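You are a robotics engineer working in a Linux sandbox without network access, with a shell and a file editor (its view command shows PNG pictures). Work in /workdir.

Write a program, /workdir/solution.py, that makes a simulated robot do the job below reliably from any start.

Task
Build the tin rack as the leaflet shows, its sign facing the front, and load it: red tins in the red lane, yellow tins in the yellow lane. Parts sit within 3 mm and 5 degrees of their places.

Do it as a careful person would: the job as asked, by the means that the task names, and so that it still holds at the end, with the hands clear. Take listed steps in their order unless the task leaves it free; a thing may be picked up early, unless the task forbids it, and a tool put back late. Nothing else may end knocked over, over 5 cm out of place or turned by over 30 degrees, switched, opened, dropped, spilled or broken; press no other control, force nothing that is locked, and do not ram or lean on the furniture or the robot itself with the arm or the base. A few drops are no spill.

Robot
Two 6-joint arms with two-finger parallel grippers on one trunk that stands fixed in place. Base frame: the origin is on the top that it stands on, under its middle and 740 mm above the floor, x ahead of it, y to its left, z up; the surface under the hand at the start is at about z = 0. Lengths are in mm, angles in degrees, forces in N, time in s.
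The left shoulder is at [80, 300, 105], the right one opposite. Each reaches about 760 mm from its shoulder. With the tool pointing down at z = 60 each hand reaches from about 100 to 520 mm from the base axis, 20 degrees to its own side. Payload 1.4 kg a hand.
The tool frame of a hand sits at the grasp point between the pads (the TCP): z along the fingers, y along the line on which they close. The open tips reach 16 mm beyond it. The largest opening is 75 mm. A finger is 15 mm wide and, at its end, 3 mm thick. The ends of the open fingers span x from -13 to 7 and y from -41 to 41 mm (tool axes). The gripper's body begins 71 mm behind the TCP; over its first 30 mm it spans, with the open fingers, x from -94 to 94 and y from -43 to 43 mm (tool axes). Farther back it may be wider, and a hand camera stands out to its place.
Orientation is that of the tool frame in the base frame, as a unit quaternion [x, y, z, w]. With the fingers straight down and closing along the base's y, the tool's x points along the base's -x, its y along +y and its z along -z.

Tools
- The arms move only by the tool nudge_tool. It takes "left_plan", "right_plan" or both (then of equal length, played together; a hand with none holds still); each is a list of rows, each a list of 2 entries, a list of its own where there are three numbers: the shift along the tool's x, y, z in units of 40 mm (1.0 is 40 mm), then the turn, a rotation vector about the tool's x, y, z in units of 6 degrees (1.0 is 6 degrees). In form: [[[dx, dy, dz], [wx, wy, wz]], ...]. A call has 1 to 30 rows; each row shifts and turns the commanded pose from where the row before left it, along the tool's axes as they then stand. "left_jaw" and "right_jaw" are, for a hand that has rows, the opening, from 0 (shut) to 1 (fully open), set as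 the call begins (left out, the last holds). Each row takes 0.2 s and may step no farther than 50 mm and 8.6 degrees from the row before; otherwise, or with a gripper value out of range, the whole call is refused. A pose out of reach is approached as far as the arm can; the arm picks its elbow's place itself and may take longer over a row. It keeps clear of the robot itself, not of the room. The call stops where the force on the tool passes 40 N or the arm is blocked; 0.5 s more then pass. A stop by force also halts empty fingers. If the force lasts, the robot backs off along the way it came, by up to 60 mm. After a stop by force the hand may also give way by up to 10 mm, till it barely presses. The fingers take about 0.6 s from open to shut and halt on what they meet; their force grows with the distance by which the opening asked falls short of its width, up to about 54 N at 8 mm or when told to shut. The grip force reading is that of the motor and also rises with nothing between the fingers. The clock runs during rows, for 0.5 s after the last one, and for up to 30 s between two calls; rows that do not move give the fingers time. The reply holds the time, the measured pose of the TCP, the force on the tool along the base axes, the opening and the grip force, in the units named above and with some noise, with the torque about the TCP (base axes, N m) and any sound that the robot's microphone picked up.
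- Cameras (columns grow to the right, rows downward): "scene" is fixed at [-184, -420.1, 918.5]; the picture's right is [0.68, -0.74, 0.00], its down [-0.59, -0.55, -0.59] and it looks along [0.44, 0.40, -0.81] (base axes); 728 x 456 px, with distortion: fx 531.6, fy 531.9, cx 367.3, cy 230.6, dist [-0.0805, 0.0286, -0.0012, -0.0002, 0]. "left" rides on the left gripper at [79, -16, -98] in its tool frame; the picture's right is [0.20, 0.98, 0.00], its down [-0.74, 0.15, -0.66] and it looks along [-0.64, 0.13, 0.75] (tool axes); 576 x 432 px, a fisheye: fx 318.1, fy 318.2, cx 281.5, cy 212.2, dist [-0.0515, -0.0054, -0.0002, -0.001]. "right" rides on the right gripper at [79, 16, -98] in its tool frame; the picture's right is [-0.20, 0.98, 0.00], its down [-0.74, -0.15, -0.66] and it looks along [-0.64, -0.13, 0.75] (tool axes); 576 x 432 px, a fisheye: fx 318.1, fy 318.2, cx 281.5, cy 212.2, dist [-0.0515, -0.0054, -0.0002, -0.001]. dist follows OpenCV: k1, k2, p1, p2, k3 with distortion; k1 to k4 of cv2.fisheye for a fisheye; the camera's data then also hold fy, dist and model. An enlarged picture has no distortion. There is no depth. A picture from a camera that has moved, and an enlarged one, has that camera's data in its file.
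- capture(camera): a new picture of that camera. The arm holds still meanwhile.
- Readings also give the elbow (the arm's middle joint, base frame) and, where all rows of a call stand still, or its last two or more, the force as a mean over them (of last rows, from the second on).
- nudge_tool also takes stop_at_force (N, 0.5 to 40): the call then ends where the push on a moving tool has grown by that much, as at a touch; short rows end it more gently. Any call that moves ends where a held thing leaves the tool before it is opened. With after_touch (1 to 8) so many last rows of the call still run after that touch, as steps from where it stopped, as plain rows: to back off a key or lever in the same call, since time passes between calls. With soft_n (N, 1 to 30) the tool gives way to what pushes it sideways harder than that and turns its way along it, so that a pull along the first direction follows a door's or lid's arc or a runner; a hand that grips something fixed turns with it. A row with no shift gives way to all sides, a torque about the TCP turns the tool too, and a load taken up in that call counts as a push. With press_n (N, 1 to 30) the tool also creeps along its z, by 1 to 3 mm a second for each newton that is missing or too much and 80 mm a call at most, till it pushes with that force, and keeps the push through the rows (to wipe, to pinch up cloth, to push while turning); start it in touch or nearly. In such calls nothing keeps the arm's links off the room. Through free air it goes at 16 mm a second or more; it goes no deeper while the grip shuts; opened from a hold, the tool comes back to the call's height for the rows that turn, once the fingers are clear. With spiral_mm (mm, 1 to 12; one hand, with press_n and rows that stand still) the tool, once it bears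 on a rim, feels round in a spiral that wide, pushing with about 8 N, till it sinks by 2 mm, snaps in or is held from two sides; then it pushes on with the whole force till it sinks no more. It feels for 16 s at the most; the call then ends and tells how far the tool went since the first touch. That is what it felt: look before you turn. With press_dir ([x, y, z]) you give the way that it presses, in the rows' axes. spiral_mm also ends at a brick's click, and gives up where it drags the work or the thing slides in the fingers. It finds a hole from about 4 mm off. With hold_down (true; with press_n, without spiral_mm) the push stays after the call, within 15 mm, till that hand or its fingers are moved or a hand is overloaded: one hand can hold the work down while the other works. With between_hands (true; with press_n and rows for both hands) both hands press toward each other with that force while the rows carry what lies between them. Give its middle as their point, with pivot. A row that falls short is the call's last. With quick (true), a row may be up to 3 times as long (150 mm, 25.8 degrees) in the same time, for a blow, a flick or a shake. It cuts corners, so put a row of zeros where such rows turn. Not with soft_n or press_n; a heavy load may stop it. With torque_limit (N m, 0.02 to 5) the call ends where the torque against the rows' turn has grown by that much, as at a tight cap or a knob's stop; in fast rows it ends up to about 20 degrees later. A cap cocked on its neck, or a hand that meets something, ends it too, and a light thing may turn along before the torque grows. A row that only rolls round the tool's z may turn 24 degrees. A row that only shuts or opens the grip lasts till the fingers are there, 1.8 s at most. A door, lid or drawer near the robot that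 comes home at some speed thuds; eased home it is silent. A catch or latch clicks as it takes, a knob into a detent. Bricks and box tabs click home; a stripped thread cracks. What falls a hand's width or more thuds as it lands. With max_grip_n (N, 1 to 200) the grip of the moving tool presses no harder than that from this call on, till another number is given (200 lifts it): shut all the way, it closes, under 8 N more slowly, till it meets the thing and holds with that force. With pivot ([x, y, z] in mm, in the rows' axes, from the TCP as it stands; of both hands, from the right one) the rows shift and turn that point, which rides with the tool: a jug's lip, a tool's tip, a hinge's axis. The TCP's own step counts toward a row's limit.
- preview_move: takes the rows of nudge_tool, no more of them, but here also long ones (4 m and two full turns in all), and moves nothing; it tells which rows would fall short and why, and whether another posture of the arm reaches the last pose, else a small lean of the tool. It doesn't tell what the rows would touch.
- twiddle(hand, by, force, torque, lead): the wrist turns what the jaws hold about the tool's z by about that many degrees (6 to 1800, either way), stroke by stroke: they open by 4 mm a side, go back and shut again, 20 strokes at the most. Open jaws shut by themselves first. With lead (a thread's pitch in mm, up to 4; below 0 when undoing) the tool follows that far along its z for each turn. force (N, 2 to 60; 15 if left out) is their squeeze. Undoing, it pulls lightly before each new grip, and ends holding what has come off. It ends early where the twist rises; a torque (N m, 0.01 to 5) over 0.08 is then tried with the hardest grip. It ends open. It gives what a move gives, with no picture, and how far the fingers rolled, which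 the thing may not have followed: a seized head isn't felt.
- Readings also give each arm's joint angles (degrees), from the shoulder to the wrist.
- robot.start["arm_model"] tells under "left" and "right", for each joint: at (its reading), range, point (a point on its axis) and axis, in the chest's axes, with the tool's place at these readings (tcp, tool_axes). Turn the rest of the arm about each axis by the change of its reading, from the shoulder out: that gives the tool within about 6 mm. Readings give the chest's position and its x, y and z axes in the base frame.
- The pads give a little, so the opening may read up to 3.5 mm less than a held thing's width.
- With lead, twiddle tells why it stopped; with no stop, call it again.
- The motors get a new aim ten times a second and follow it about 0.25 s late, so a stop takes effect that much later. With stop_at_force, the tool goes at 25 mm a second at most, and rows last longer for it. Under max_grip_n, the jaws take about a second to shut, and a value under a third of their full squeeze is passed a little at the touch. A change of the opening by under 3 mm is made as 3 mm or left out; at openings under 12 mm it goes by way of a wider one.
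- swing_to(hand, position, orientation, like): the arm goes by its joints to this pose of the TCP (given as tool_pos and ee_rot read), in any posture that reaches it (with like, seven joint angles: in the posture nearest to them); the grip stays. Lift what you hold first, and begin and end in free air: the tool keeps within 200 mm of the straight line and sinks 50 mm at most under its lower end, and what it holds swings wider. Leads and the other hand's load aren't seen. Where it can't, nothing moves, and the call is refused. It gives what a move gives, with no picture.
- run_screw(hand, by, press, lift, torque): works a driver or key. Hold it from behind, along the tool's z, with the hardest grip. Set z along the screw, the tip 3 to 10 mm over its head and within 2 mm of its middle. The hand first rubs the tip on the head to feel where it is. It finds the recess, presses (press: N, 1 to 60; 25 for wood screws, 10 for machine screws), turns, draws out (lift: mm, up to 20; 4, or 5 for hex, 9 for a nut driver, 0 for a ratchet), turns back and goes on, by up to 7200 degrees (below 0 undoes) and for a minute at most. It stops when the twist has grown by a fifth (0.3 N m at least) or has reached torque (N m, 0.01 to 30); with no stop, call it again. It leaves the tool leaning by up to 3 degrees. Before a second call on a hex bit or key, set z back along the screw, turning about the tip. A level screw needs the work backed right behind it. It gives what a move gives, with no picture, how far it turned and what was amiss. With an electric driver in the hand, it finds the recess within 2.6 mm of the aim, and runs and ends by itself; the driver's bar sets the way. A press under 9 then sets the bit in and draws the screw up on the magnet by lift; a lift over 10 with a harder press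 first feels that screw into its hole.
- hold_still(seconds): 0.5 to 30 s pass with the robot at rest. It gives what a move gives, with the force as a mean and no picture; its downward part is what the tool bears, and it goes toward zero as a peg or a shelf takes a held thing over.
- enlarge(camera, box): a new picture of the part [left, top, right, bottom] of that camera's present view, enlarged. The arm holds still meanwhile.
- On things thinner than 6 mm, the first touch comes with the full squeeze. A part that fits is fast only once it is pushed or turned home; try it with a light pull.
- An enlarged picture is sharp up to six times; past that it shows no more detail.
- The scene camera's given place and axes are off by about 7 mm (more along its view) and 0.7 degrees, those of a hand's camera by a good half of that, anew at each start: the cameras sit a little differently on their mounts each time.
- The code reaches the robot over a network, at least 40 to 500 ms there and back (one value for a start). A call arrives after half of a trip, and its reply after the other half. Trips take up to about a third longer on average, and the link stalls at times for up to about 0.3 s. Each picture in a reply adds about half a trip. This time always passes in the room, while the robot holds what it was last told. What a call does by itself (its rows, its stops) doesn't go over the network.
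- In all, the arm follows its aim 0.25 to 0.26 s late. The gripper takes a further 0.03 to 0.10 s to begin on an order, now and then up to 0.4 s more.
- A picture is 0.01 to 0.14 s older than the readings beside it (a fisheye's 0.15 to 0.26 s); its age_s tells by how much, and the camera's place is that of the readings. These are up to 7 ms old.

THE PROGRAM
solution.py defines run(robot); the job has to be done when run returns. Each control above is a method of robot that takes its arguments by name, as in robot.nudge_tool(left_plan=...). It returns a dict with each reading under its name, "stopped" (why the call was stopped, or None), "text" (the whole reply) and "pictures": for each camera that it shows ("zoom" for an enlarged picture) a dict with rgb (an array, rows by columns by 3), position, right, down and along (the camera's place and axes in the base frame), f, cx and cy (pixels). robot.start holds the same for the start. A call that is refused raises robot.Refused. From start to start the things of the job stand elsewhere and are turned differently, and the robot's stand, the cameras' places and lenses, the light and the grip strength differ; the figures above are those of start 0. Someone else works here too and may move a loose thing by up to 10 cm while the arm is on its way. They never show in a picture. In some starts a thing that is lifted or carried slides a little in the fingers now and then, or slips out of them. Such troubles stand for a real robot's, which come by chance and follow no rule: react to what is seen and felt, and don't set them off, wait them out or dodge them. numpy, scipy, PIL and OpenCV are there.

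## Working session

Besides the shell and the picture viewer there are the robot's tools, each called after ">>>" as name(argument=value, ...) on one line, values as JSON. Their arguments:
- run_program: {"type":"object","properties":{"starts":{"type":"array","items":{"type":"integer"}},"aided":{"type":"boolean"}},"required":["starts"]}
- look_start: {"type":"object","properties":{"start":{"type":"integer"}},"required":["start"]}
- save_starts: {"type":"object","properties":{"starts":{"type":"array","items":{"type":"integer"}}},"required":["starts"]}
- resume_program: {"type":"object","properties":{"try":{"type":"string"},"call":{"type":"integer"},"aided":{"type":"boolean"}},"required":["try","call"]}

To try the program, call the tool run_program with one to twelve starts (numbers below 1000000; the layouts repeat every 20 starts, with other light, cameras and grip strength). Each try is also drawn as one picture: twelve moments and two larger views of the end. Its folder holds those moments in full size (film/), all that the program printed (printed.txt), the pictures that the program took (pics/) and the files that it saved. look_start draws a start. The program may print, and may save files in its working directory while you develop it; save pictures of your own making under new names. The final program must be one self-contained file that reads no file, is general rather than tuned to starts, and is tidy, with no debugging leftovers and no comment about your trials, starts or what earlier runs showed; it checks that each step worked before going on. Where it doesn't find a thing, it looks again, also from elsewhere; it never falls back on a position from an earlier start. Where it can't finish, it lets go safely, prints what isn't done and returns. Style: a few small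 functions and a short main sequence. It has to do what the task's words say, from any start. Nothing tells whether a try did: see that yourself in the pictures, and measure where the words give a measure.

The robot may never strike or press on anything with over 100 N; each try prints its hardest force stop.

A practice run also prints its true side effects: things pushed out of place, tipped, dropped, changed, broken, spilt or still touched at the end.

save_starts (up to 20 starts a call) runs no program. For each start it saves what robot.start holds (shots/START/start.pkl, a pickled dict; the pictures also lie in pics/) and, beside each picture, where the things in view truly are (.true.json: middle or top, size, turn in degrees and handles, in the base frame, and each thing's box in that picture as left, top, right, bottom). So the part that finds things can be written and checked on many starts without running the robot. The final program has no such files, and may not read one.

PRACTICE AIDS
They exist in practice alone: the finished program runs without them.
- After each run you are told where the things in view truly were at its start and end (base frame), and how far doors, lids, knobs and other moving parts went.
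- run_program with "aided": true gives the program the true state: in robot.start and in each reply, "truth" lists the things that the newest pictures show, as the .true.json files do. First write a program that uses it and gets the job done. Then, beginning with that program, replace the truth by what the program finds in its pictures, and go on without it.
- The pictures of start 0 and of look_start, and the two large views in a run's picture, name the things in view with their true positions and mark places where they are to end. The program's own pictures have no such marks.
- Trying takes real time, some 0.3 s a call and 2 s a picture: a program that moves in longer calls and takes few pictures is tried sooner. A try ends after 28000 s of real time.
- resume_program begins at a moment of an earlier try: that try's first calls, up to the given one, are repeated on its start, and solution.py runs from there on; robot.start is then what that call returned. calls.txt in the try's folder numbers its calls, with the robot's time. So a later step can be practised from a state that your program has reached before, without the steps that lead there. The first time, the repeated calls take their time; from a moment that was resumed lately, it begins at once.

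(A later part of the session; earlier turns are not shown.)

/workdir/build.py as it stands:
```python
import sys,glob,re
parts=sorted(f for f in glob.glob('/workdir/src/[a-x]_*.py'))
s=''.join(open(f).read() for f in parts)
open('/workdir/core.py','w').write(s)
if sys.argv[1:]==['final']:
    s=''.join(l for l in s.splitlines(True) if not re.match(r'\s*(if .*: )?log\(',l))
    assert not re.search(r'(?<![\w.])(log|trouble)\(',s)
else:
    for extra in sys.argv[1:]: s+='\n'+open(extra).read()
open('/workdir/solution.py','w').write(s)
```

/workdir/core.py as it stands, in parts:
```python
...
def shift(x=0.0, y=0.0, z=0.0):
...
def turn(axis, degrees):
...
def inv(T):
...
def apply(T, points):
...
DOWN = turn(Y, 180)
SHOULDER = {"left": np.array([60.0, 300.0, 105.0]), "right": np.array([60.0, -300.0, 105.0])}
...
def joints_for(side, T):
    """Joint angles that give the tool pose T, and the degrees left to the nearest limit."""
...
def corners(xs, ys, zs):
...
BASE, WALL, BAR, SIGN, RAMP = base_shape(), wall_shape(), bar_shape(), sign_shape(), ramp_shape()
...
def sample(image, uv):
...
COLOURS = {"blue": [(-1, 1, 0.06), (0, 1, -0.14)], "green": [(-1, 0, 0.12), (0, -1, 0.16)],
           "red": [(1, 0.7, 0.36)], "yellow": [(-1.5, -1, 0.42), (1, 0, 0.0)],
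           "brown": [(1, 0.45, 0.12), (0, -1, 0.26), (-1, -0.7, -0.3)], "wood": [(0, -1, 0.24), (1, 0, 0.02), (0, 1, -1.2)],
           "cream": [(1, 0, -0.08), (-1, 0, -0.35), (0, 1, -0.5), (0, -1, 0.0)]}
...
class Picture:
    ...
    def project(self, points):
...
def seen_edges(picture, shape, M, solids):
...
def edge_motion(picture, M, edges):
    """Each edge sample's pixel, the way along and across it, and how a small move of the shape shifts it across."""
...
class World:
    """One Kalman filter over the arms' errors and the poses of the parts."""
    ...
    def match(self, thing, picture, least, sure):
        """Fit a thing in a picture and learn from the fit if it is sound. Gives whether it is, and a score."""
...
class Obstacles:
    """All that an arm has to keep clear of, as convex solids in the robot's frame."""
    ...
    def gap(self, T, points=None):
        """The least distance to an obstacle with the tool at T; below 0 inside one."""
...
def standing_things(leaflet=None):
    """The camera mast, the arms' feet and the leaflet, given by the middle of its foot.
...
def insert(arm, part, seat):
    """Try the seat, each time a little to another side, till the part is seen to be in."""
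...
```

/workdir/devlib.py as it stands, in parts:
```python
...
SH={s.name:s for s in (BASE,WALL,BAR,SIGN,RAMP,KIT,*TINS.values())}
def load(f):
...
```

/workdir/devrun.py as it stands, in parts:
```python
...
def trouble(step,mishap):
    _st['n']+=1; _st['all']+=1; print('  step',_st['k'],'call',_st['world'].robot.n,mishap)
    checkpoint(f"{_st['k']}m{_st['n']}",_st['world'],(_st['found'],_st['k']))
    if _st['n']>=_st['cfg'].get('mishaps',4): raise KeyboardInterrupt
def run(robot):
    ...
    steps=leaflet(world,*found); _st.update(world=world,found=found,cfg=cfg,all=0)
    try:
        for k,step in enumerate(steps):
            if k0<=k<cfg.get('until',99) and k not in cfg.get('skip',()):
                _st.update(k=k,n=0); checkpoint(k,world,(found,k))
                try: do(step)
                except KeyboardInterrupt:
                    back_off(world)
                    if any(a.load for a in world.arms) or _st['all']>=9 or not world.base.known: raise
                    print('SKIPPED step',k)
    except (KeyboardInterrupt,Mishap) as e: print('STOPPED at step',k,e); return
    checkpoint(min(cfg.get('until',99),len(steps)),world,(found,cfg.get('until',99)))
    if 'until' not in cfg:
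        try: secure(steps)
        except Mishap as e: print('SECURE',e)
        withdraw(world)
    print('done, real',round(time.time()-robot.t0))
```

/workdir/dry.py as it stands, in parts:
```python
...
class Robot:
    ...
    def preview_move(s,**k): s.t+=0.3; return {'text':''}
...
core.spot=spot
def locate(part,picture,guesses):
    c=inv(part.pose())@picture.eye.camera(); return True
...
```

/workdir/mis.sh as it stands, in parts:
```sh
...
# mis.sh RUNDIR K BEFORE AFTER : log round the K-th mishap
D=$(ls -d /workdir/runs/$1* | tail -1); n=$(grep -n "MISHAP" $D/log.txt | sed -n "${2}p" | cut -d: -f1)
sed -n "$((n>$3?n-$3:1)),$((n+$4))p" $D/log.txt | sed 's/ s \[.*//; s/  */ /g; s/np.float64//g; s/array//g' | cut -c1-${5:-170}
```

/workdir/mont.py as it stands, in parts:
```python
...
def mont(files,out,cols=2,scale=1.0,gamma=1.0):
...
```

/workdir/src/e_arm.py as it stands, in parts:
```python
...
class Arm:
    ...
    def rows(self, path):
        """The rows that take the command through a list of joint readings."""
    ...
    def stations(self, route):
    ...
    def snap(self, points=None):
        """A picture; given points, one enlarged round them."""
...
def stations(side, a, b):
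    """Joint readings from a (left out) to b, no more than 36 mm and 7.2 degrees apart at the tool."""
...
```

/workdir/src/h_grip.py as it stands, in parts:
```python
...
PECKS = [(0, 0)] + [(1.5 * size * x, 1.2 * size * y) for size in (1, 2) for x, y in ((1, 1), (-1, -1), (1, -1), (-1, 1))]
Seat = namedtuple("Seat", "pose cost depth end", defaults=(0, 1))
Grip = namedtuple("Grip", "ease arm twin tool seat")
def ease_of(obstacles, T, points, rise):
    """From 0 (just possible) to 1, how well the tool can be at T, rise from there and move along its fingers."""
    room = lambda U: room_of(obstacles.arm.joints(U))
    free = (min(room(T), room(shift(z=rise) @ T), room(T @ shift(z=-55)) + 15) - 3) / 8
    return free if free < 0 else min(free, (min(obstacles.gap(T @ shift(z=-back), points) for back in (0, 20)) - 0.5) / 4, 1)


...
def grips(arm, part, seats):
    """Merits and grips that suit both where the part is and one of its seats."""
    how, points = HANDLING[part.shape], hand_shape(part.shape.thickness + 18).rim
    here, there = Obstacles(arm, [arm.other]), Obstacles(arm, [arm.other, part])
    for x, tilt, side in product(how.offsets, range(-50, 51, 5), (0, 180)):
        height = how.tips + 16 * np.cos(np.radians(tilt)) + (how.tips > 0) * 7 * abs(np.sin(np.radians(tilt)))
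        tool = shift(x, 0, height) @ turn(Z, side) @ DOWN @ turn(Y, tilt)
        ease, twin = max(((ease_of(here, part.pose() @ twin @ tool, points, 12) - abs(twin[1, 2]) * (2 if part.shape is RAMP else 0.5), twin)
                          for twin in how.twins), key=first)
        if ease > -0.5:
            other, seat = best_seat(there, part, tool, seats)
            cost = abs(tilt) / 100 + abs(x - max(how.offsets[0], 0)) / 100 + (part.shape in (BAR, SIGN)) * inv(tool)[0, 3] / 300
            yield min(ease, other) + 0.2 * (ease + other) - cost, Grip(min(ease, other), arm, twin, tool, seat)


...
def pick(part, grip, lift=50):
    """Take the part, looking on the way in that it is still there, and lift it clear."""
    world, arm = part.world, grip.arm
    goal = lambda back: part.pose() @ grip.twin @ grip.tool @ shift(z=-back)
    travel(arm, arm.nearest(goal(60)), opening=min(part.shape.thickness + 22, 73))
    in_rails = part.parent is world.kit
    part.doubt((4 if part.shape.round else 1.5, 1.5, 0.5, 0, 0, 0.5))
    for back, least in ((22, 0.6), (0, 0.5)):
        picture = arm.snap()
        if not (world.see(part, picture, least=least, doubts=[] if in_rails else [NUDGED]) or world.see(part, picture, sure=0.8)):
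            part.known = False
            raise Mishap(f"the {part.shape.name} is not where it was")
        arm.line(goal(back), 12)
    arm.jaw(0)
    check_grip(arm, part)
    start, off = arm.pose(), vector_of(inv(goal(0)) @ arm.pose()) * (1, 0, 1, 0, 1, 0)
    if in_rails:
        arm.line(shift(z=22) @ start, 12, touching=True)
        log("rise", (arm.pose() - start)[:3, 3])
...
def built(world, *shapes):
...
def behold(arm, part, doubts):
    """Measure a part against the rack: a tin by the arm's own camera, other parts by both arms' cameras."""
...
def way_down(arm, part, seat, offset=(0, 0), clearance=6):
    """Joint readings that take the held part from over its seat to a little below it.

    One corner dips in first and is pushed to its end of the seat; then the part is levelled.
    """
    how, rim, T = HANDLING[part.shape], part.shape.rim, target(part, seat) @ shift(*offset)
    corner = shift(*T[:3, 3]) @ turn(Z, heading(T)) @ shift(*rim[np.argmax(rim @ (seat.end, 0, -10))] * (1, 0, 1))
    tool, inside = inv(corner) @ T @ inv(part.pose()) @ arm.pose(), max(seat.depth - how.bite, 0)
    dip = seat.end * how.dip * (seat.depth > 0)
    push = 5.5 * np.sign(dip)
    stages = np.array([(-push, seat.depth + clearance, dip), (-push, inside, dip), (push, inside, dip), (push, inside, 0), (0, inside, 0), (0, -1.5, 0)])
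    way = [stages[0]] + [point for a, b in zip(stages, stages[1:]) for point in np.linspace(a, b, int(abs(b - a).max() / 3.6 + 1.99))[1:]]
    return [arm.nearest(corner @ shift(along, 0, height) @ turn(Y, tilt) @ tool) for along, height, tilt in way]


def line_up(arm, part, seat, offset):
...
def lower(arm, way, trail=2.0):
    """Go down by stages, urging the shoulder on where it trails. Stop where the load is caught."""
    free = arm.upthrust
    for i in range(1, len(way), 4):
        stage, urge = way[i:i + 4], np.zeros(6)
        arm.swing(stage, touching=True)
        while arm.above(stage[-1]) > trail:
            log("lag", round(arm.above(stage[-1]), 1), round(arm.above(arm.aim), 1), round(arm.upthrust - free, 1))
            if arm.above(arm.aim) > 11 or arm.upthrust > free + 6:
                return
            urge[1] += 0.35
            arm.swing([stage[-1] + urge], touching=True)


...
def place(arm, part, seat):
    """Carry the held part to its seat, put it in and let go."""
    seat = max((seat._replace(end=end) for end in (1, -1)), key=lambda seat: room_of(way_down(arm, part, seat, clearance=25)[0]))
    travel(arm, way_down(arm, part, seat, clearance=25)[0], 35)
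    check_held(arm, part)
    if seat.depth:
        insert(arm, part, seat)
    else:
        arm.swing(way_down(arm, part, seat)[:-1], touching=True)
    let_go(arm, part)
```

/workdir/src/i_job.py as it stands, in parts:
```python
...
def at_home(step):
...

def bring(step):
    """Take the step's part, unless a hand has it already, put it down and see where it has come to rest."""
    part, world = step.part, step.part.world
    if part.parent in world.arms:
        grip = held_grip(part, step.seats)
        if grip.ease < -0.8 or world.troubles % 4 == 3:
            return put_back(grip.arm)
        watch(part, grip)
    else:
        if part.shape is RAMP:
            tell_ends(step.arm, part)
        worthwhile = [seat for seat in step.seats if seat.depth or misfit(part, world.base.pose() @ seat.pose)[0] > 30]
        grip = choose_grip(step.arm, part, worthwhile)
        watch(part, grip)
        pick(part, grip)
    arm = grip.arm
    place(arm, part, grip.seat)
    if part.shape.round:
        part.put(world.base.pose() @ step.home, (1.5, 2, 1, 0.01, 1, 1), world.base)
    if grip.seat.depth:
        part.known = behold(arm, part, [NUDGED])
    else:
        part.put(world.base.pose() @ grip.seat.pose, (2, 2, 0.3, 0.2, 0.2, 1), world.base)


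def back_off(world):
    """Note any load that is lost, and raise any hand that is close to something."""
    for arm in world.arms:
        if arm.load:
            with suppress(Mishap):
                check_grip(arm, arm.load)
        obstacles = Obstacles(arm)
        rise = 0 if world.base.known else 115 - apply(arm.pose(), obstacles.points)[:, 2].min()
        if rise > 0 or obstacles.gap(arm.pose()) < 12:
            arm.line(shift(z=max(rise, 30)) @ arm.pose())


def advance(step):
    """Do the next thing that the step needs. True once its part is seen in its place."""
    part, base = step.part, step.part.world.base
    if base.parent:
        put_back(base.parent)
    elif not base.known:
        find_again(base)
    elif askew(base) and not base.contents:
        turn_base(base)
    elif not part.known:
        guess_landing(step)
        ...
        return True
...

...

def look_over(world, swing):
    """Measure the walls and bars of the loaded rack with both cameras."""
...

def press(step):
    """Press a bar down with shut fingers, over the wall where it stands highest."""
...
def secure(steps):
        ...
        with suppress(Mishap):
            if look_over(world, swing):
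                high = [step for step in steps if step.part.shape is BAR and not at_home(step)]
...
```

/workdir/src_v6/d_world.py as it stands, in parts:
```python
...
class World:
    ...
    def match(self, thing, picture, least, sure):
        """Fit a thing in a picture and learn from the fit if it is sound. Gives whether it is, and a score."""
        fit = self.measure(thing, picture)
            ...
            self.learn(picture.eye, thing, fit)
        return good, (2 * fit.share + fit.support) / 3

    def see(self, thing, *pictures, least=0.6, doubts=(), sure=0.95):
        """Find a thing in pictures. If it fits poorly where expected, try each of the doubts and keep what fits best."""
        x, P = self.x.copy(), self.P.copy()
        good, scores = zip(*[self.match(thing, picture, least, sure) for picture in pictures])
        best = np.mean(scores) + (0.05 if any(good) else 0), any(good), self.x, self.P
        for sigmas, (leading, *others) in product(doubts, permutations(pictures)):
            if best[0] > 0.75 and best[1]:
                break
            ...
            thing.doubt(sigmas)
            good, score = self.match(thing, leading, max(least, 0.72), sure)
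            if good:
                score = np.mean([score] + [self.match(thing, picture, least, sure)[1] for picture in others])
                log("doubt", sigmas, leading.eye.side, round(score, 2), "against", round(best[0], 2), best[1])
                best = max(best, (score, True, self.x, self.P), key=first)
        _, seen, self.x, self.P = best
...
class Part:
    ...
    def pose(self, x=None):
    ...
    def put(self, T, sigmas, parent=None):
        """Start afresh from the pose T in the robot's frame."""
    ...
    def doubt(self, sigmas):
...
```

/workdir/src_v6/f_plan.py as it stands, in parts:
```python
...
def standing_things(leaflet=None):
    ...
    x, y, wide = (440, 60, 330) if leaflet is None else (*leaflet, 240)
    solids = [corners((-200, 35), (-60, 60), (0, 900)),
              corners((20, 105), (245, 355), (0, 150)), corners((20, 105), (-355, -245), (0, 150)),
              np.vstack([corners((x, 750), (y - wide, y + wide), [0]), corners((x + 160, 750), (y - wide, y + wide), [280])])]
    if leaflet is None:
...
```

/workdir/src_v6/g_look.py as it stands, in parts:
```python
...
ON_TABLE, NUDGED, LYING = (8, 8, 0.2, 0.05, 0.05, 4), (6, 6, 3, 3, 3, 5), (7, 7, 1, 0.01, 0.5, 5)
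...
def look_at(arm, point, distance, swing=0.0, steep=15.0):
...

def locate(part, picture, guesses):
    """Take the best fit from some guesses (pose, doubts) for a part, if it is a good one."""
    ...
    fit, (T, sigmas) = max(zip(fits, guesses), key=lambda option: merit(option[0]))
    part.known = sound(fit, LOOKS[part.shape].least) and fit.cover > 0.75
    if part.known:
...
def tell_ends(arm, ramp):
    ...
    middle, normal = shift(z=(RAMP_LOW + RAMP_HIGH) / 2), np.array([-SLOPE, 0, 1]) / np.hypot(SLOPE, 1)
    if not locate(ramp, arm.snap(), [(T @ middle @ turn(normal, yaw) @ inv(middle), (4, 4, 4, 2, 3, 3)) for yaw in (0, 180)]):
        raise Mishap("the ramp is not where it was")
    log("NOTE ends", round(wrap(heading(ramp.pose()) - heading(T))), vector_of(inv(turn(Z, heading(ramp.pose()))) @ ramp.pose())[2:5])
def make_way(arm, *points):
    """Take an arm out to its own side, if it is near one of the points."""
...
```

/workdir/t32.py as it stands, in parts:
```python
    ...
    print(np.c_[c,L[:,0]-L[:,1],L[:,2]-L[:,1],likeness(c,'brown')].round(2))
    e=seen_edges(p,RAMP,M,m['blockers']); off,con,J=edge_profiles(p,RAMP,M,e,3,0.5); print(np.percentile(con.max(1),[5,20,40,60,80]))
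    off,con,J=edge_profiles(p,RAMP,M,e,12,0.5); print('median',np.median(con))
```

```bash
cd /workdir; cat > exp_body.py <<'E'
def log(*a): pass
def run(robot):
    world=World(robot); arm=world.left
    for y,tilt,z,yaw in [(292,t,z,0) for t in (0,25,45) for z in (40,70,100)]+[(y,25,60,0) for y in (200,240,340,380)]+[(292,0,60,90),(292,25,60,90),(240,25,60,-45)]:
        lo,hi,why=150,340,''
        for _ in range(6):
            x=(lo+hi)/2; T=shift(x,y,z)@turn(Y,-tilt)@turn(Z,yaw)@DOWN
            q=joints_for('left',T)[0]; path=arm.stations([q])
            t=robot.preview_move(left_plan=arm.rows(path[::-(len(path)//4+1)][::-1]))['text']
            if 'fall short' in t: lo=x; why=t.split('(')[1][:45]
            else: hi=x
        T=shift(hi,y,z)@turn(Y,-tilt)@turn(Z,yaw)@DOWN
        print(y,tilt,z,yaw,'x',round(hi),'cam',apply(T,(79,-16,-98)).round(),'gap',round(Obstacles(arm).gap(T),1) if 0 else round(min((apply(T,arm.shape.rim)@p[:,:3].T+p[:,3]).max(1).min() for p in standing_things()[:3]),1),'q',joints_for('left',T)[0].round()[1:4],why)
E
python3 build.py exp_body.py
```

```text
(no output)
```

>>> run_program(starts=[91])

```text
start 91: the program ran to its end; ended at 18 s after 96 calls; force stops 0; side effects: none; picture: runs/040_start91/film.png
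truly, at the start (base frame, mm): tin rack base middle [366.0, 44.0, 11.0], turned 91.0 degrees; lane wall middle [299.0, 431.0, 51.0], turned -91.0 degrees; lane wall middle [299.0, 385.0, 51.0], turned -91.0 degrees; lane wall middle [298.0, 339.0, 51.0], turned -91.0 degrees; cross bar middle [298.0, 293.0, 27.0], turned -1.0 degrees; cross bar middle [297.0, 247.0, 27.0], turned -1.0 degrees; lane ramp middle [157.0, -111.0, 16.0], turned -13.0 degrees; lane ramp middle [324.0, -382.0, 25.0], turned -83.0 degrees; tomato paste tin middle [254.0, -194.0, 36.0], turned -92.0 degrees; tomato paste tin middle [342.0, -198.0, 36.0], turned -92.0 degrees; tomato paste tin middle [430.0, -201.0, 36.0], turned -92.0 degrees; chilli paste tin middle [250.0, -294.0, 36.0], turned -92.0 degrees; chilli paste tin middle [338.0, -298.0, 36.0], turned -92.0 degrees; chilli paste tin middle [426.0, -301.0, 36.0], turned -92.0 degrees; rack sign middle [296.0, 201.0, 27.0], turned -1.0 degrees; tin board middle [337.0, -311.0, 9.0], turned -92.0 degrees
truly, at the end (base frame, mm): tin rack base middle [366.0, 44.0, 11.0], turned 91.0 degrees; lane wall middle [299.0, 431.0, 51.0], turned -91.0 degrees; lane wall middle [299.0, 385.0, 51.0], turned -91.0 degrees; lane wall middle [298.0, 339.0, 51.0], turned -91.0 degrees; cross bar middle [298.0, 293.0, 27.0], turned -1.0 degrees; cross bar middle [297.0, 247.0, 27.0], turned -1.0 degrees; lane ramp middle [157.0, -111.0, 16.0], turned -13.0 degrees; lane ramp middle [324.0, -382.0, 25.0], turned -83.0 degrees; tomato paste tin middle [254.0, -194.0, 36.0], turned -92.0 degrees; tomato paste tin middle [342.0, -198.0, 36.0], turned -92.0 degrees; tomato paste tin middle [430.0, -201.0, 36.0], turned -92.0 degrees; chilli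 paste tin middle [250.0, -294.0, 36.0], turned -92.0 degrees; chilli paste tin middle [338.0, -298.0, 36.0], turned -92.0 degrees; chilli paste tin middle [426.0, -301.0, 36.0], turned -92.0 degrees; rack sign middle [296.0, 201.0, 27.0], turned -1.0 degrees; tin board middle [337.0, -311.0, 9.0], turned -92.0 degrees
292 0 40 0 x 212 cam [133. 276. 138.] gap 12.3 q [-14. 136.  57.] row 4: the arm would meet the robot's body; s
292 0 70 0 x 189 cam [110. 276. 168.] gap 4.0 q [-21. 134.  67.] row 4: the arm would meet the robot's body; s
292 0 100 0 x 156 cam [ 77. 276. 198.] gap 34.0 q [-30. 132.  78.] row 3: the arm would meet the robot's body; s
292 25 40 0 x 266 cam [153. 276.  95.] gap 27.3 q [-27. 145.  37.] row 3: the arm would meet the robot's body; s
292 25 70 0 x 254 cam [141. 276. 125.] gap 15.5 q [-32. 141.  46.] row 3: the arm would meet the robot's body; s
292 25 100 0 x 227 cam [114. 276. 155.] gap 0.6 q [-39. 137.  57.] row 3: the arm would meet the robot's body; s
292 45 40 0 x 269 cam [144. 276.  53.] gap 17.4 q [-49. 161.  23.] row 4: the arm would meet the robot's body; s
292 45 70 0 x 278 cam [152. 276.  83.] gap 26.3 q [-47. 154.  28.] row 4: the arm would meet the robot's body; s
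292 45 100 0 x 275 cam [150. 276. 113.] gap 23.3 q [-48. 147.  35.] row 4: the arm would meet the robot's body; s
200 25 60 0 x 153 cam [ 40. 184. 115.] gap 6.3 q [-41. 145.  61.] 
240 25 60 0 x 153 cam [ 40. 224. 115.] gap -25.0 q [-52. 148.  65.] 
340 25 60 0 x 257 cam [144. 324. 115.] gap 18.4 q [-29. 142.  43.] row 3: the arm would meet the robot's body; s
380 25 60 0 x 230 cam [117. 364. 115.] gap -5.0 q [-31. 142.  47.] row 4: the arm would meet the robot's body; s
292 0 60 90 x 189 cam [205. 213. 158.] gap 21.1 q [-31. 142.  69.] row 4: the arm would meet the robot's body; s
292 25 60 90 x 215 cam [188. 213. 156.] gap 18.5 q [-52. 153.  56.] row 4: the arm would meet the robot's body; s
240 25 60 -45 x 245 cam [143. 285. 120.] gap 12.6 q [-28. 142.  45.] row 3: the arm would meet the robot's body; s
```

```bash
cd /workdir; cat > t33.py <<'E'
from devlib import *
import re,collections
rows=collections.defaultdict(list)
for D in sorted(glob.glob('runs/03[1-9]_*')):
    if not os.path.exists(D+'/log.txt'): continue
    seen=collections.Counter(); idx=collections.Counter(); per=collections.defaultdict(list)
    for l in open(D+'/log.txt'):
        m=re.match(r'  o(\d+) (\w) (.*?) +([\d.]+)/([\d.]+)/(\d+)',l)
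        if not m: continue
        k=idx[m[1]]; idx[m[1]]+=1; name=m[3]
        if name not in('ramp','wall','cross bar','red tin','yellow tin') or float(m[4])<0.8 or int(m[6])<60 or seen[name,m[2]]>=6: continue
        seen[name,m[2]]+=1
        f=load(f'{D}/m{m[1]}_{k}.pkl'); p,sh,M=f['picture'],f['shape'],f['pose']
        e=seen_edges(p,sh,M,f['blockers']); e=e[abs(e[:,0])<sh.painted]
        if len(e)<10: continue
        uv,al,ac,J=edge_motion(p,M,e); to=inv(M)[:3,3]-e[:,:3]; fa=(e[:,6:9],e[:,9:])
        out=(J[:,:3]*sum(n/np.linalg.norm(n,axis=1,keepdims=True) for n in fa)).sum(1)*((to*fa[0]).sum(1)*(to*fa[1]).sum(1)<0)
        ok=out!=0; s=np.sign(out)[ok,None]
        if ok.sum()<5: continue
        for tag,d in (('in',-2),('out',3)):
            c=np.log(sample(p.image,(uv[ok]+d*s*ac[ok])[None])[0]+2); per[name,m[2],tag].append(np.c_[c[:,0]-c[:,1],c[:,2]-c[:,1]])
    for k,v in per.items(): rows[k[0],k[2]].append((D[5:],k[1],np.vstack(v)))
pickle.dump(dict(rows),open('colrows.pkl','wb'))
for (name,tag),v in rows.items():
    if tag!='in': continue
    col=SH[name].colour; print(name,COLOURS[col],len(v))
    for u,w,b in COLOURS[col]:
        med=np.array([np.median(x[2]@[u,w]-b) for x in v]); lo=np.array([np.percentile(x[2]@[u,w]-b,20) for x in v])
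        print('   bound',(u,w,b),'median margins: min/5%/50%',np.percentile(med,[0,5,50]).round(2),' 20%-margins',np.percentile(lo,[0,5,50]).round(2))
E
python3 t33.py
```

```text
red tin [(1, 0.7, 0.36)] 31
   bound (1, 0.7, 0.36) median margins: min/5%/50% [0.14 0.15 0.26]  20%-margins [-0.14 -0.1  -0.02]
yellow tin [(-1.5, -1, 0.42), (1, 0, 0.0)] 30
   bound (-1.5, -1, 0.42) median margins: min/5%/50% [0.22 0.26 0.4 ]  20%-margins [-0.04 -0.01  0.18]
   bound (1, 0, 0.0) median margins: min/5%/50% [0.23 0.26 0.32]  20%-margins [0.16 0.17 0.24]
ramp [(1, 0.45, 0.12), (0, -1, 0.26), (-1, -0.7, -0.3)] 56
   bound (1, 0.45, 0.12) median margins: min/5%/50% [0.   0.01 0.05]  20%-margins [-0.02 -0.01  0.02]
   bound (0, -1, 0.26) median margins: min/5%/50% [0.03 0.14 0.28]  20%-margins [-0.06  0.03  0.19]
   bound (-1, -0.7, -0.3) median margins: min/5%/50% [0.17 0.22 0.27]  20%-margins [0.15 0.19 0.24]
wall [(0, -1, 0.24), (1, 0, 0.02), (0, 1, -1.2)] 52
   bound (0, -1, 0.24) median margins: min/5%/50% [0.07 0.1  0.21]  20%-margins [-0.05 -0.02  0.13]
   bound (1, 0, 0.02) median margins: min/5%/50% [0.1  0.13 0.21]  20%-margins [0.07 0.09 0.15]
   bound (0, 1, -1.2) median margins: min/5%/50% [0.58 0.6  0.75]  20%-margins [0.44 0.48 0.69]
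cross bar [(-1, 0, 0.12), (0, -1, 0.16)] 54
   bound (-1, 0, 0.12) median margins: min/5%/50% [0.07 0.16 0.27]  20%-margins [0.01 0.08 0.19]
   bound (0, -1, 0.16) median margins: min/5%/50% [0.07 0.09 0.2 ]  20%-margins [0.03 0.06 0.15]
```

```bash
cd /workdir; cat > t34.py <<'E'
import pickle,numpy as np
rows=pickle.load(open('colrows.pkl','rb'))
o={(a,b):c for a,b,c in rows['ramp','out']}
for a,b,c in rows['ramp','in']:
    if b=='r': print(a[-2:],'%.2f/%.2f/%.2f'%(np.median(c@[1,.45]),np.median(o[a,b]@[1,.45]),np.percentile(o[a,b]@[1,.45],80)),end=' | ')
E
python3 t34.py; python3 - <<'E'
import cv2,glob,sys
sys.path.insert(0,'/workdir')
from mont import mont
fs=[]
for s in range(20):
    f=glob.glob(f'/workdir/shots/{s}/**/*right.png',recursive=True)
    if f: fs.append(cv2.imread(f[0])[:260])
mont(fs,'/workdir/v/a.png',5,0.45,0.8)
E
```

```text
44 0.15/-0.02/0.05 | 46 0.23/0.07/0.13 | 51 0.14/0.01/0.02 | 48 0.17/0.03/0.05 | 49 0.17/-0.03/-0.00 | 71 0.21/0.06/0.08 | 71 0.20/0.00/0.02 | 50 0.23/0.03/0.08 | 52 0.13/0.01/0.03 | 53 0.13/-0.06/-0.04 | 54 0.17/0.04/0.05 | 55 0.17/-0.00/0.03 | 56 0.16/-0.02/0.04 | 57 0.17/-0.01/0.04 | 58 0.14/-0.03/0.01 | 59 0.18/-0.01/0.03 | 60 0.16/-0.03/0.03 | 61 0.13/-0.08/-0.04 | 62 0.18/0.02/0.05 | 63 0.21/0.07/0.09 | 64 0.18/-0.00/0.05 | 65 0.13/0.02/0.04 | 66 0.16/0.02/0.04 | 67 0.22/0.02/0.08 | 68 0.13/-0.00/0.01 | 69 0.13/-0.06/-0.02 | 70 0.17/0.01/0.04 | 72 0.15/0.02/0.04 | 91 0.16/0.01/0.04 | 
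```

View /workdir/v/a.png

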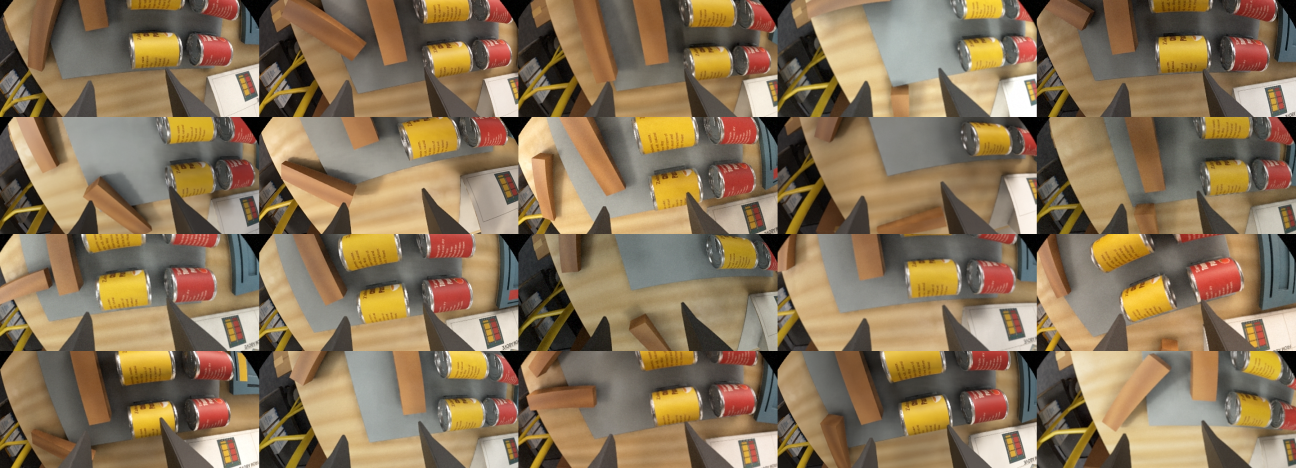

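```bash
cd /workdir; cat > t35.py <<'E'
from devlib import *
rows=pickle.load(open('colrows.pkl','rb'))
def finger(D,side):
    for k in ('001','002'):
        m=load(f'runs/{D}/m{k}_0.pkl')
        if (m['pic']['position'][1]>0)==(side=='l'): break
    p=m['picture']; M=m['guess']; pts=[(x,s*37.5,z) for s in(-1,1) for z in np.arange(-30,0,2) for x in np.arange(-15,4,2)]
    c=sample(p.image,p.project(apply(M,pts))[None])[0]; L=np.log(c+2)
    g=np.log(p.image[::4,::4]+2).reshape(-1,3); g=g[g[:,1]>3]
    b=np.log(p.image[385:425,200:380]+2).reshape(-1,3)
    return [np.median(np.c_[a[:,0]-a[:,1],a[:,2]-a[:,1]],0) for a in (L,g,b)]
for name in ('ramp','wall','cross bar'):
    v=rows[name,'in']; Yv=np.array([np.median(c,0) for D,s,c in v]); F=np.array([finger(D,s) for D,s,c in v])
    print(name,'std',Yv.std(0).round(3))
    for i,n in enumerate(('finger','grey world','body')): print('   ',n,'mean',F[:,i].mean(0).round(3),'std',F[:,i].std(0).round(3),'resid',(Yv-F[:,i]).std(0).round(3),'bound',(Yv@[1,.45]).std().round(3),((Yv-F[:,i])@[1,.45]).std().round(3))
E
python3 t35.py
```

```text
ramp std [0.05 0.08]
    finger mean [ 0.12 -0.2 ] std [0.09 0.11] resid [0.08 0.1 ] bound 0.029 0.048
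    grey world mean [ 0.09 -0.15] std [0.05 0.06] resid [0.04 0.06] bound 0.029 0.02
    body mean [ 0.06 -0.08] std [0.05 0.05] resid [0.04 0.06] bound 0.029 0.018
wall std [0.06 0.08]
    finger mean [ 0.13 -0.21] std [0.07 0.1 ] resid [0.04 0.07] bound 0.037 0.021
    grey world mean [ 0.09 -0.15] std [0.05 0.06] resid [0.04 0.06] bound 0.037 0.019
    body mean [ 0.06 -0.08] std [0.05 0.05] resid [0.04 0.05] bound 0.037 0.024
cross bar std [0.07 0.06]
    finger mean [ 0.14 -0.22] std [0.09 0.11] resid [0.09 0.1 ] bound 0.064 0.073
    grey world mean [ 0.09 -0.15] std [0.05 0.06] resid [0.05 0.04] bound 0.064 0.054
    body mean [ 0.07 -0.08] std [0.09 0.05] resid [0.09 0.03] bound 0.064 0.092
```

```bash
cd /workdir; cat > ed.py <<'E'
def sub(f,a,b):
    f='/workdir/src/'+f; s=open(f).read(); assert s.count(a)==1,(f,a,s.count(a)); open(f,'w').write(s.replace(a,b))
E
python3 - <<'E'
from ed import sub
sub('c_vision.py','(1, 0.45, 0.12)','(1, 0.45, 0.09)')
sub('d_world.py','''Gives whether it is, and a score."""''','''Gives whether it is, a score and its weight."""''')
sub('d_world.py','return good, (2 * fit.share + fit.support) / 3\n','return good, (2 * fit.share + fit.support) / 3, min(fit.count, 50) + 1\n')
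sub('d_world.py','''        good, scores = zip(*[self.match(thing, picture, least, sure) for picture in pictures])
        best = np.mean(scores) + (0.05 if any(good) else 0), any(good), self.x, self.P
        for sigmas, (leading, *others) in product(doubts, permutations(pictures)):
''','''        good, scores, weights = zip(*[self.match(thing, picture, least, sure) for picture in pictures])
        best = np.average(scores, weights=weights) + (0.05 if any(good) else 0), any(good), self.x, self.P
        for sigmas, (leading, *others) in product(doubts, permutations(range(len(pictures)))):
''')
sub('d_world.py','''            good, score = self.match(thing, leading, max(least, 0.72), sure)
            if good:
                score = np.mean([score] + [self.match(thing, picture, least, sure)[1] for picture in others])
                log("doubt", sigmas, leading.eye.side, round(score, 2), "against", round(best[0], 2), best[1])
''','''            good, score, _ = self.match(thing, pictures[leading], max(least, 0.72), sure)
            if good:
                scores = [score] + [self.match(thing, pictures[i], least, sure)[1] for i in others]
                score = np.average(scores, weights=np.take(weights, [leading, *others]))
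                log("doubt", sigmas, pictures[leading].eye.side, round(score, 2), "against", round(best[0], 2), best[1])
''')
sub('f_plan.py','''    solids = [corners((-200, 35), (-60, 60), (0, 900)),
              corners((20, 105), (245, 355), (0, 150)), corners((20, 105), (-355, -245), (0, 150)),
''','''    foot = np.vstack([corners((20, 134), (250, 362), (0, 115)), corners((20, 110), (250, 362), [160])])
    solids = [corners((-200, 35), (-60, 60), (0, 900)), foot, foot * (1, -1, 1),
''')
sub('g_look.py','def locate(part, picture, guesses):','def locate(part, picture, guesses, grace=0.0):')
sub('g_look.py','LOOKS[part.shape].least) and','LOOKS[part.shape].least - grace) and')
sub('g_look.py','''    if not locate(ramp, arm.snap(), [(T @ middle @ turn(normal, yaw) @ inv(middle), (4, 4, 4, 2, 3, 3)) for yaw in (0, 180)]):
''','''    guesses = [(T @ middle @ turn(normal, yaw) @ inv(middle), (4, 4, 4, 2, 3, 3)) for yaw in (0, 180)]
    if not locate(ramp, arm.snap(), guesses, 0.06 * min(arm.world.troubles, 3)):
''')
sub('h_grip.py','for back in (0, 20))','for back in (0, 20, 45))')
sub('h_grip.py','''    here, there = Obstacles(arm, [arm.other]), Obstacles(arm, [arm.other, part])
''','''    here, there = Obstacles(arm, [arm.other]), Obstacles(arm, [arm.other, part])
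    rng, variety = np.random.default_rng(arm.world.troubles), 0.07 * min(arm.world.troubles, 3)
''')
sub('h_grip.py','''            yield min(ease, other) + 0.2 * (ease + other) - cost, Grip(''','''            cost += variety * rng.random()
            yield min(ease, other) + 0.2 * (ease + other) - cost, Grip(''')
sub('h_grip.py','''both where the part is and one of its seats."""''','''both where the part is and one of its seats. After a mishap they vary a little."""''')
sub('h_grip.py','''        picture = arm.snap()
        if not (world.see(part, picture, least=least, doubts=[] if in_rails else [NUDGED]) or world.see(part, picture, sure=0.8)):
''','''        picture, sure = arm.snap(), 0.8 - 0.1 * min(world.troubles, 2)
        if not (world.see(part, picture, least=least, doubts=[] if in_rails else [NUDGED]) or world.see(part, picture, sure=sure)):
''')
sub('h_grip.py','''    way = [stages[0]] + [point for a, b in zip(stages, stages[1:]) for point in np.linspace(a, b, int(abs(b - a).max() / 3.6 + 1.99))[1:]]
''','''    way = [stages[0]]
    for stage in stages[1:]:
        way += list(np.linspace(way[-1], stage, STRIDE * int(abs(stage - way[-1]).max() / 14.4 + 0.99) + 1)[1:])
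''')
sub('h_grip.py','''    for i in range(1, len(way), 4):
        stage, urge = way[i:i + 4], np.zeros(6)''','''    for i in range(1, len(way), STRIDE):
        stage, urge = way[i:i + STRIDE], np.zeros(6)''')
sub('h_grip.py','way_down(arm, part, seat)[:-1]','way_down(arm, part, seat)[:-STRIDE]')
sub('h_grip.py','Seat = namedtuple','STRIDE = 4\nSeat = namedtuple')
sub('i_job.py','''        part.known = behold(arm, part, [NUDGED])
''','''        part.known = behold(arm, part, [NUDGED])
        if not (part.shape.round or part.known and at_home(step)):
            second_look(step)
''')
s=open('src/i_job.py').read()
a=s.index('def look_over'); b=s.index('def press')
s=s[:a]+s[b:]
s=s.replace('def bring(step):','''def look_over(world, parts, swing=0):
    """Measure some parts of the rack with both cameras."""
    base = world.base
    for arm in world.arms:
        look_at(arm, apply(base.pose(), (0, 0, 45)), 380, swing * np.sign(SHOULDER[arm.side][1]), 45)
    pictures = [arm.snap(np.vstack([apply(part.pose(), part.shape.rim) for part in [base] + base.contents])) for arm in world.arms]
    world.see(base, *pictures, doubts=[(3, 3, 0, 0, 0, 2)])
    for part in parts:
        part.doubt((0.5, 1, 3, 2, 1.5, 0.5))
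    return all([world.see(part, *pictures, least=0.7, doubts=[NUDGED]) for part in parts])


def second_look(step):
    """Before a part that seems to sit wrong is touched again, measure it afresh from other sides."""
    part, base = step.part, step.part.world.base
    part.put(base.pose() @ step.home, (2, 0.3, 0.3, 0.3, 0.3, 0.3), base)
    part.known = False
    part.known = look_over(part.world, [part])
    log("NOTE second look", part.known)


def bring(step):''')
s=s.replace('if look_over(world, swing):','if look_over(world, built(world, BAR), swing):')
s=s.replace('''def advance(step):''','''def untangle(world):
    """Take empty hands to their own sides."""
    for arm in world.arms * 2:
        if not arm.load:
            with suppress(Mishap):
                make_way(arm)


def advance(step):''')
s=s.replace('''                back_off(world)
            if advance''','''                back_off(world)
            if troubled and world.troubles % 2 == 0:
                untangle(world)
            if advance''')
open('src/i_job.py','w').write(s)
E
sed -i "s/cfg'\].get('mishaps',4)/cfg'].get('mishaps',9)/; s/_st\['all'\]>=9/_st['all']>=14/" devrun.py
python3 build.py devrun.py; cat dryall.sh; time bash dryall.sh 2>&1 | grep -v "slow travel" | cut -c1-150
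```

```text
export OMP_NUM_THREADS=1 OPENBLAS_NUM_THREADS=1
timeout 560 python3 dry.py 15,0,1,2,3,4,5,6,7,8 > /tmp/d1.txt 2>&1 &
timeout 560 python3 dry.py 9,10,11,12,13,14,16,17,18,19 > /tmp/d2.txt 2>&1; wait; cat /tmp/d1.txt /tmp/d2.txt | uniq
    MISHAP ramp the base can't be found
Traceback (most recent call last):
  File "/workdir/dry.py", line 57, in <module>
    try: core.run(R); msg='ok'
         ~~~~~~~~^^^
  File "/workdir/core.py", line 1667, in run
    do(step)
    ~~^^^^^^
  File "/workdir/core.py", line 1610, in do
    if advance(step):
       ~~~~~~~^^^^^^
  File "/workdir/core.py", line 1596, in advance
    bring(step)
    ~~~~~^^^^^^
  File "/workdir/core.py", line 1544, in bring
    tell_ends(step.arm, part)
    ~~~~~~~~~^^^^^^^^^^^^^^^^
  File "/workdir/core.py", line 1031, in tell_ends
    if not locate(ramp, arm.snap(), guesses, 0.06 * min(arm.world.troubles, 3)):
           ~~~~~~^^^^^^^^^^^^^^^^^^^^^^^^^^^^^^^^^^^^^^^^^^^^^^^^^^^^^^^^^^^^^^
TypeError: locate() takes 3 positional arguments but 4 were given
Traceback (most recent call last):
  File "/workdir/dry.py", line 57, in <module>
    try: core.run(R); msg='ok'
         ~~~~~~~~^^^
  File "/workdir/core.py", line 1667, in run
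    do(step)
    ~~^^^^^^
  File "/workdir/core.py", line 1610, in do
    if advance(step):
       ~~~~~~~^^^^^^
  File "/workdir/core.py", line 1596, in advance
    bring(step)
    ~~~~~^^^^^^
  File "/workdir/core.py", line 1544, in bring
    tell_ends(step.arm, part)
    ~~~~~~~~~^^^^^^^^^^^^^^^^
  File "/workdir/core.py", line 1031, in tell_ends
    if not locate(ramp, arm.snap(), guesses, 0.06 * min(arm.world.troubles, 3)):
           ~~~~~~^^^^^^^^^^^^^^^^^^^^^^^^^^^^^^^^^^^^^^^^^^^^^^^^^^^^^^^^^^^^^^
TypeError: locate() takes 3 positional arguments but 4 were given
real	0m32.079s
user	0m34.793s
sys	0m0.076s
```

```bash
cd /workdir; sed -i 's/def locate(part,picture,guesses):/def locate(part,picture,guesses,grace=0):/' dry.py; time bash dryall.sh 2>&1 | grep -v "slow travel" | cut -c1-150
```

```text
    MISHAP ramp the base can't be found
The rack is built and loaded.
15 ok sim 601 calls 259 pics 135 cpu 50
The rack is built and loaded.
0 ok sim 599 calls 252 pics 137 cpu 23
The rack is built and loaded.
1 ok sim 572 calls 247 pics 137 cpu 22
The rack is built and loaded.
2 ok sim 553 calls 237 pics 132 cpu 21
The rack is built and loaded.
3 ok sim 579 calls 248 pics 135 cpu 20
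The rack is built and loaded.
4 ok sim 590 calls 249 pics 140 cpu 23
The rack is built and loaded.
5 ok sim 629 calls 263 pics 141 cpu 25
The rack is built and loaded.
6 ok sim 561 calls 240 pics 133 cpu 22
    MISHAP ramp the base can't be found
The rack is built and loaded.
7 ok sim 707 calls 298 pics 149 cpu 56
The rack is built and loaded.
8 ok sim 580 calls 248 pics 137 cpu 21
The rack is built and loaded.
9 ok sim 621 calls 261 pics 142 cpu 21
The rack is built and loaded.
10 ok sim 587 calls 249 pics 140 cpu 23
    MISHAP ramp the base can't be found
The rack is built and loaded.
11 ok sim 638 calls 275 pics 138 cpu 79
The rack is built and loaded.
12 ok sim 581 calls 251 pics 137 cpu 21
The rack is built and loaded.
13 ok sim 594 calls 251 pics 143 cpu 25
The rack is built and loaded.
14 ok sim 681 calls 284 pics 153 cpu 29
The rack is built and loaded.
16 ok sim 550 calls 237 pics 132 cpu 22
The rack is built and loaded.
17 ok sim 557 calls 238 pics 133 cpu 24
The rack is built and loaded.
18 ok sim 574 calls 249 pics 136 cpu 22
The rack is built and loaded.
19 ok sim 572 calls 247 pics 136 cpu 18
real	4m45.807s
user	9m27.402s
sys	0m0.140s
```

```bash
cd /workdir; python3 build.py devrun.py
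```

```text
(no output)
```

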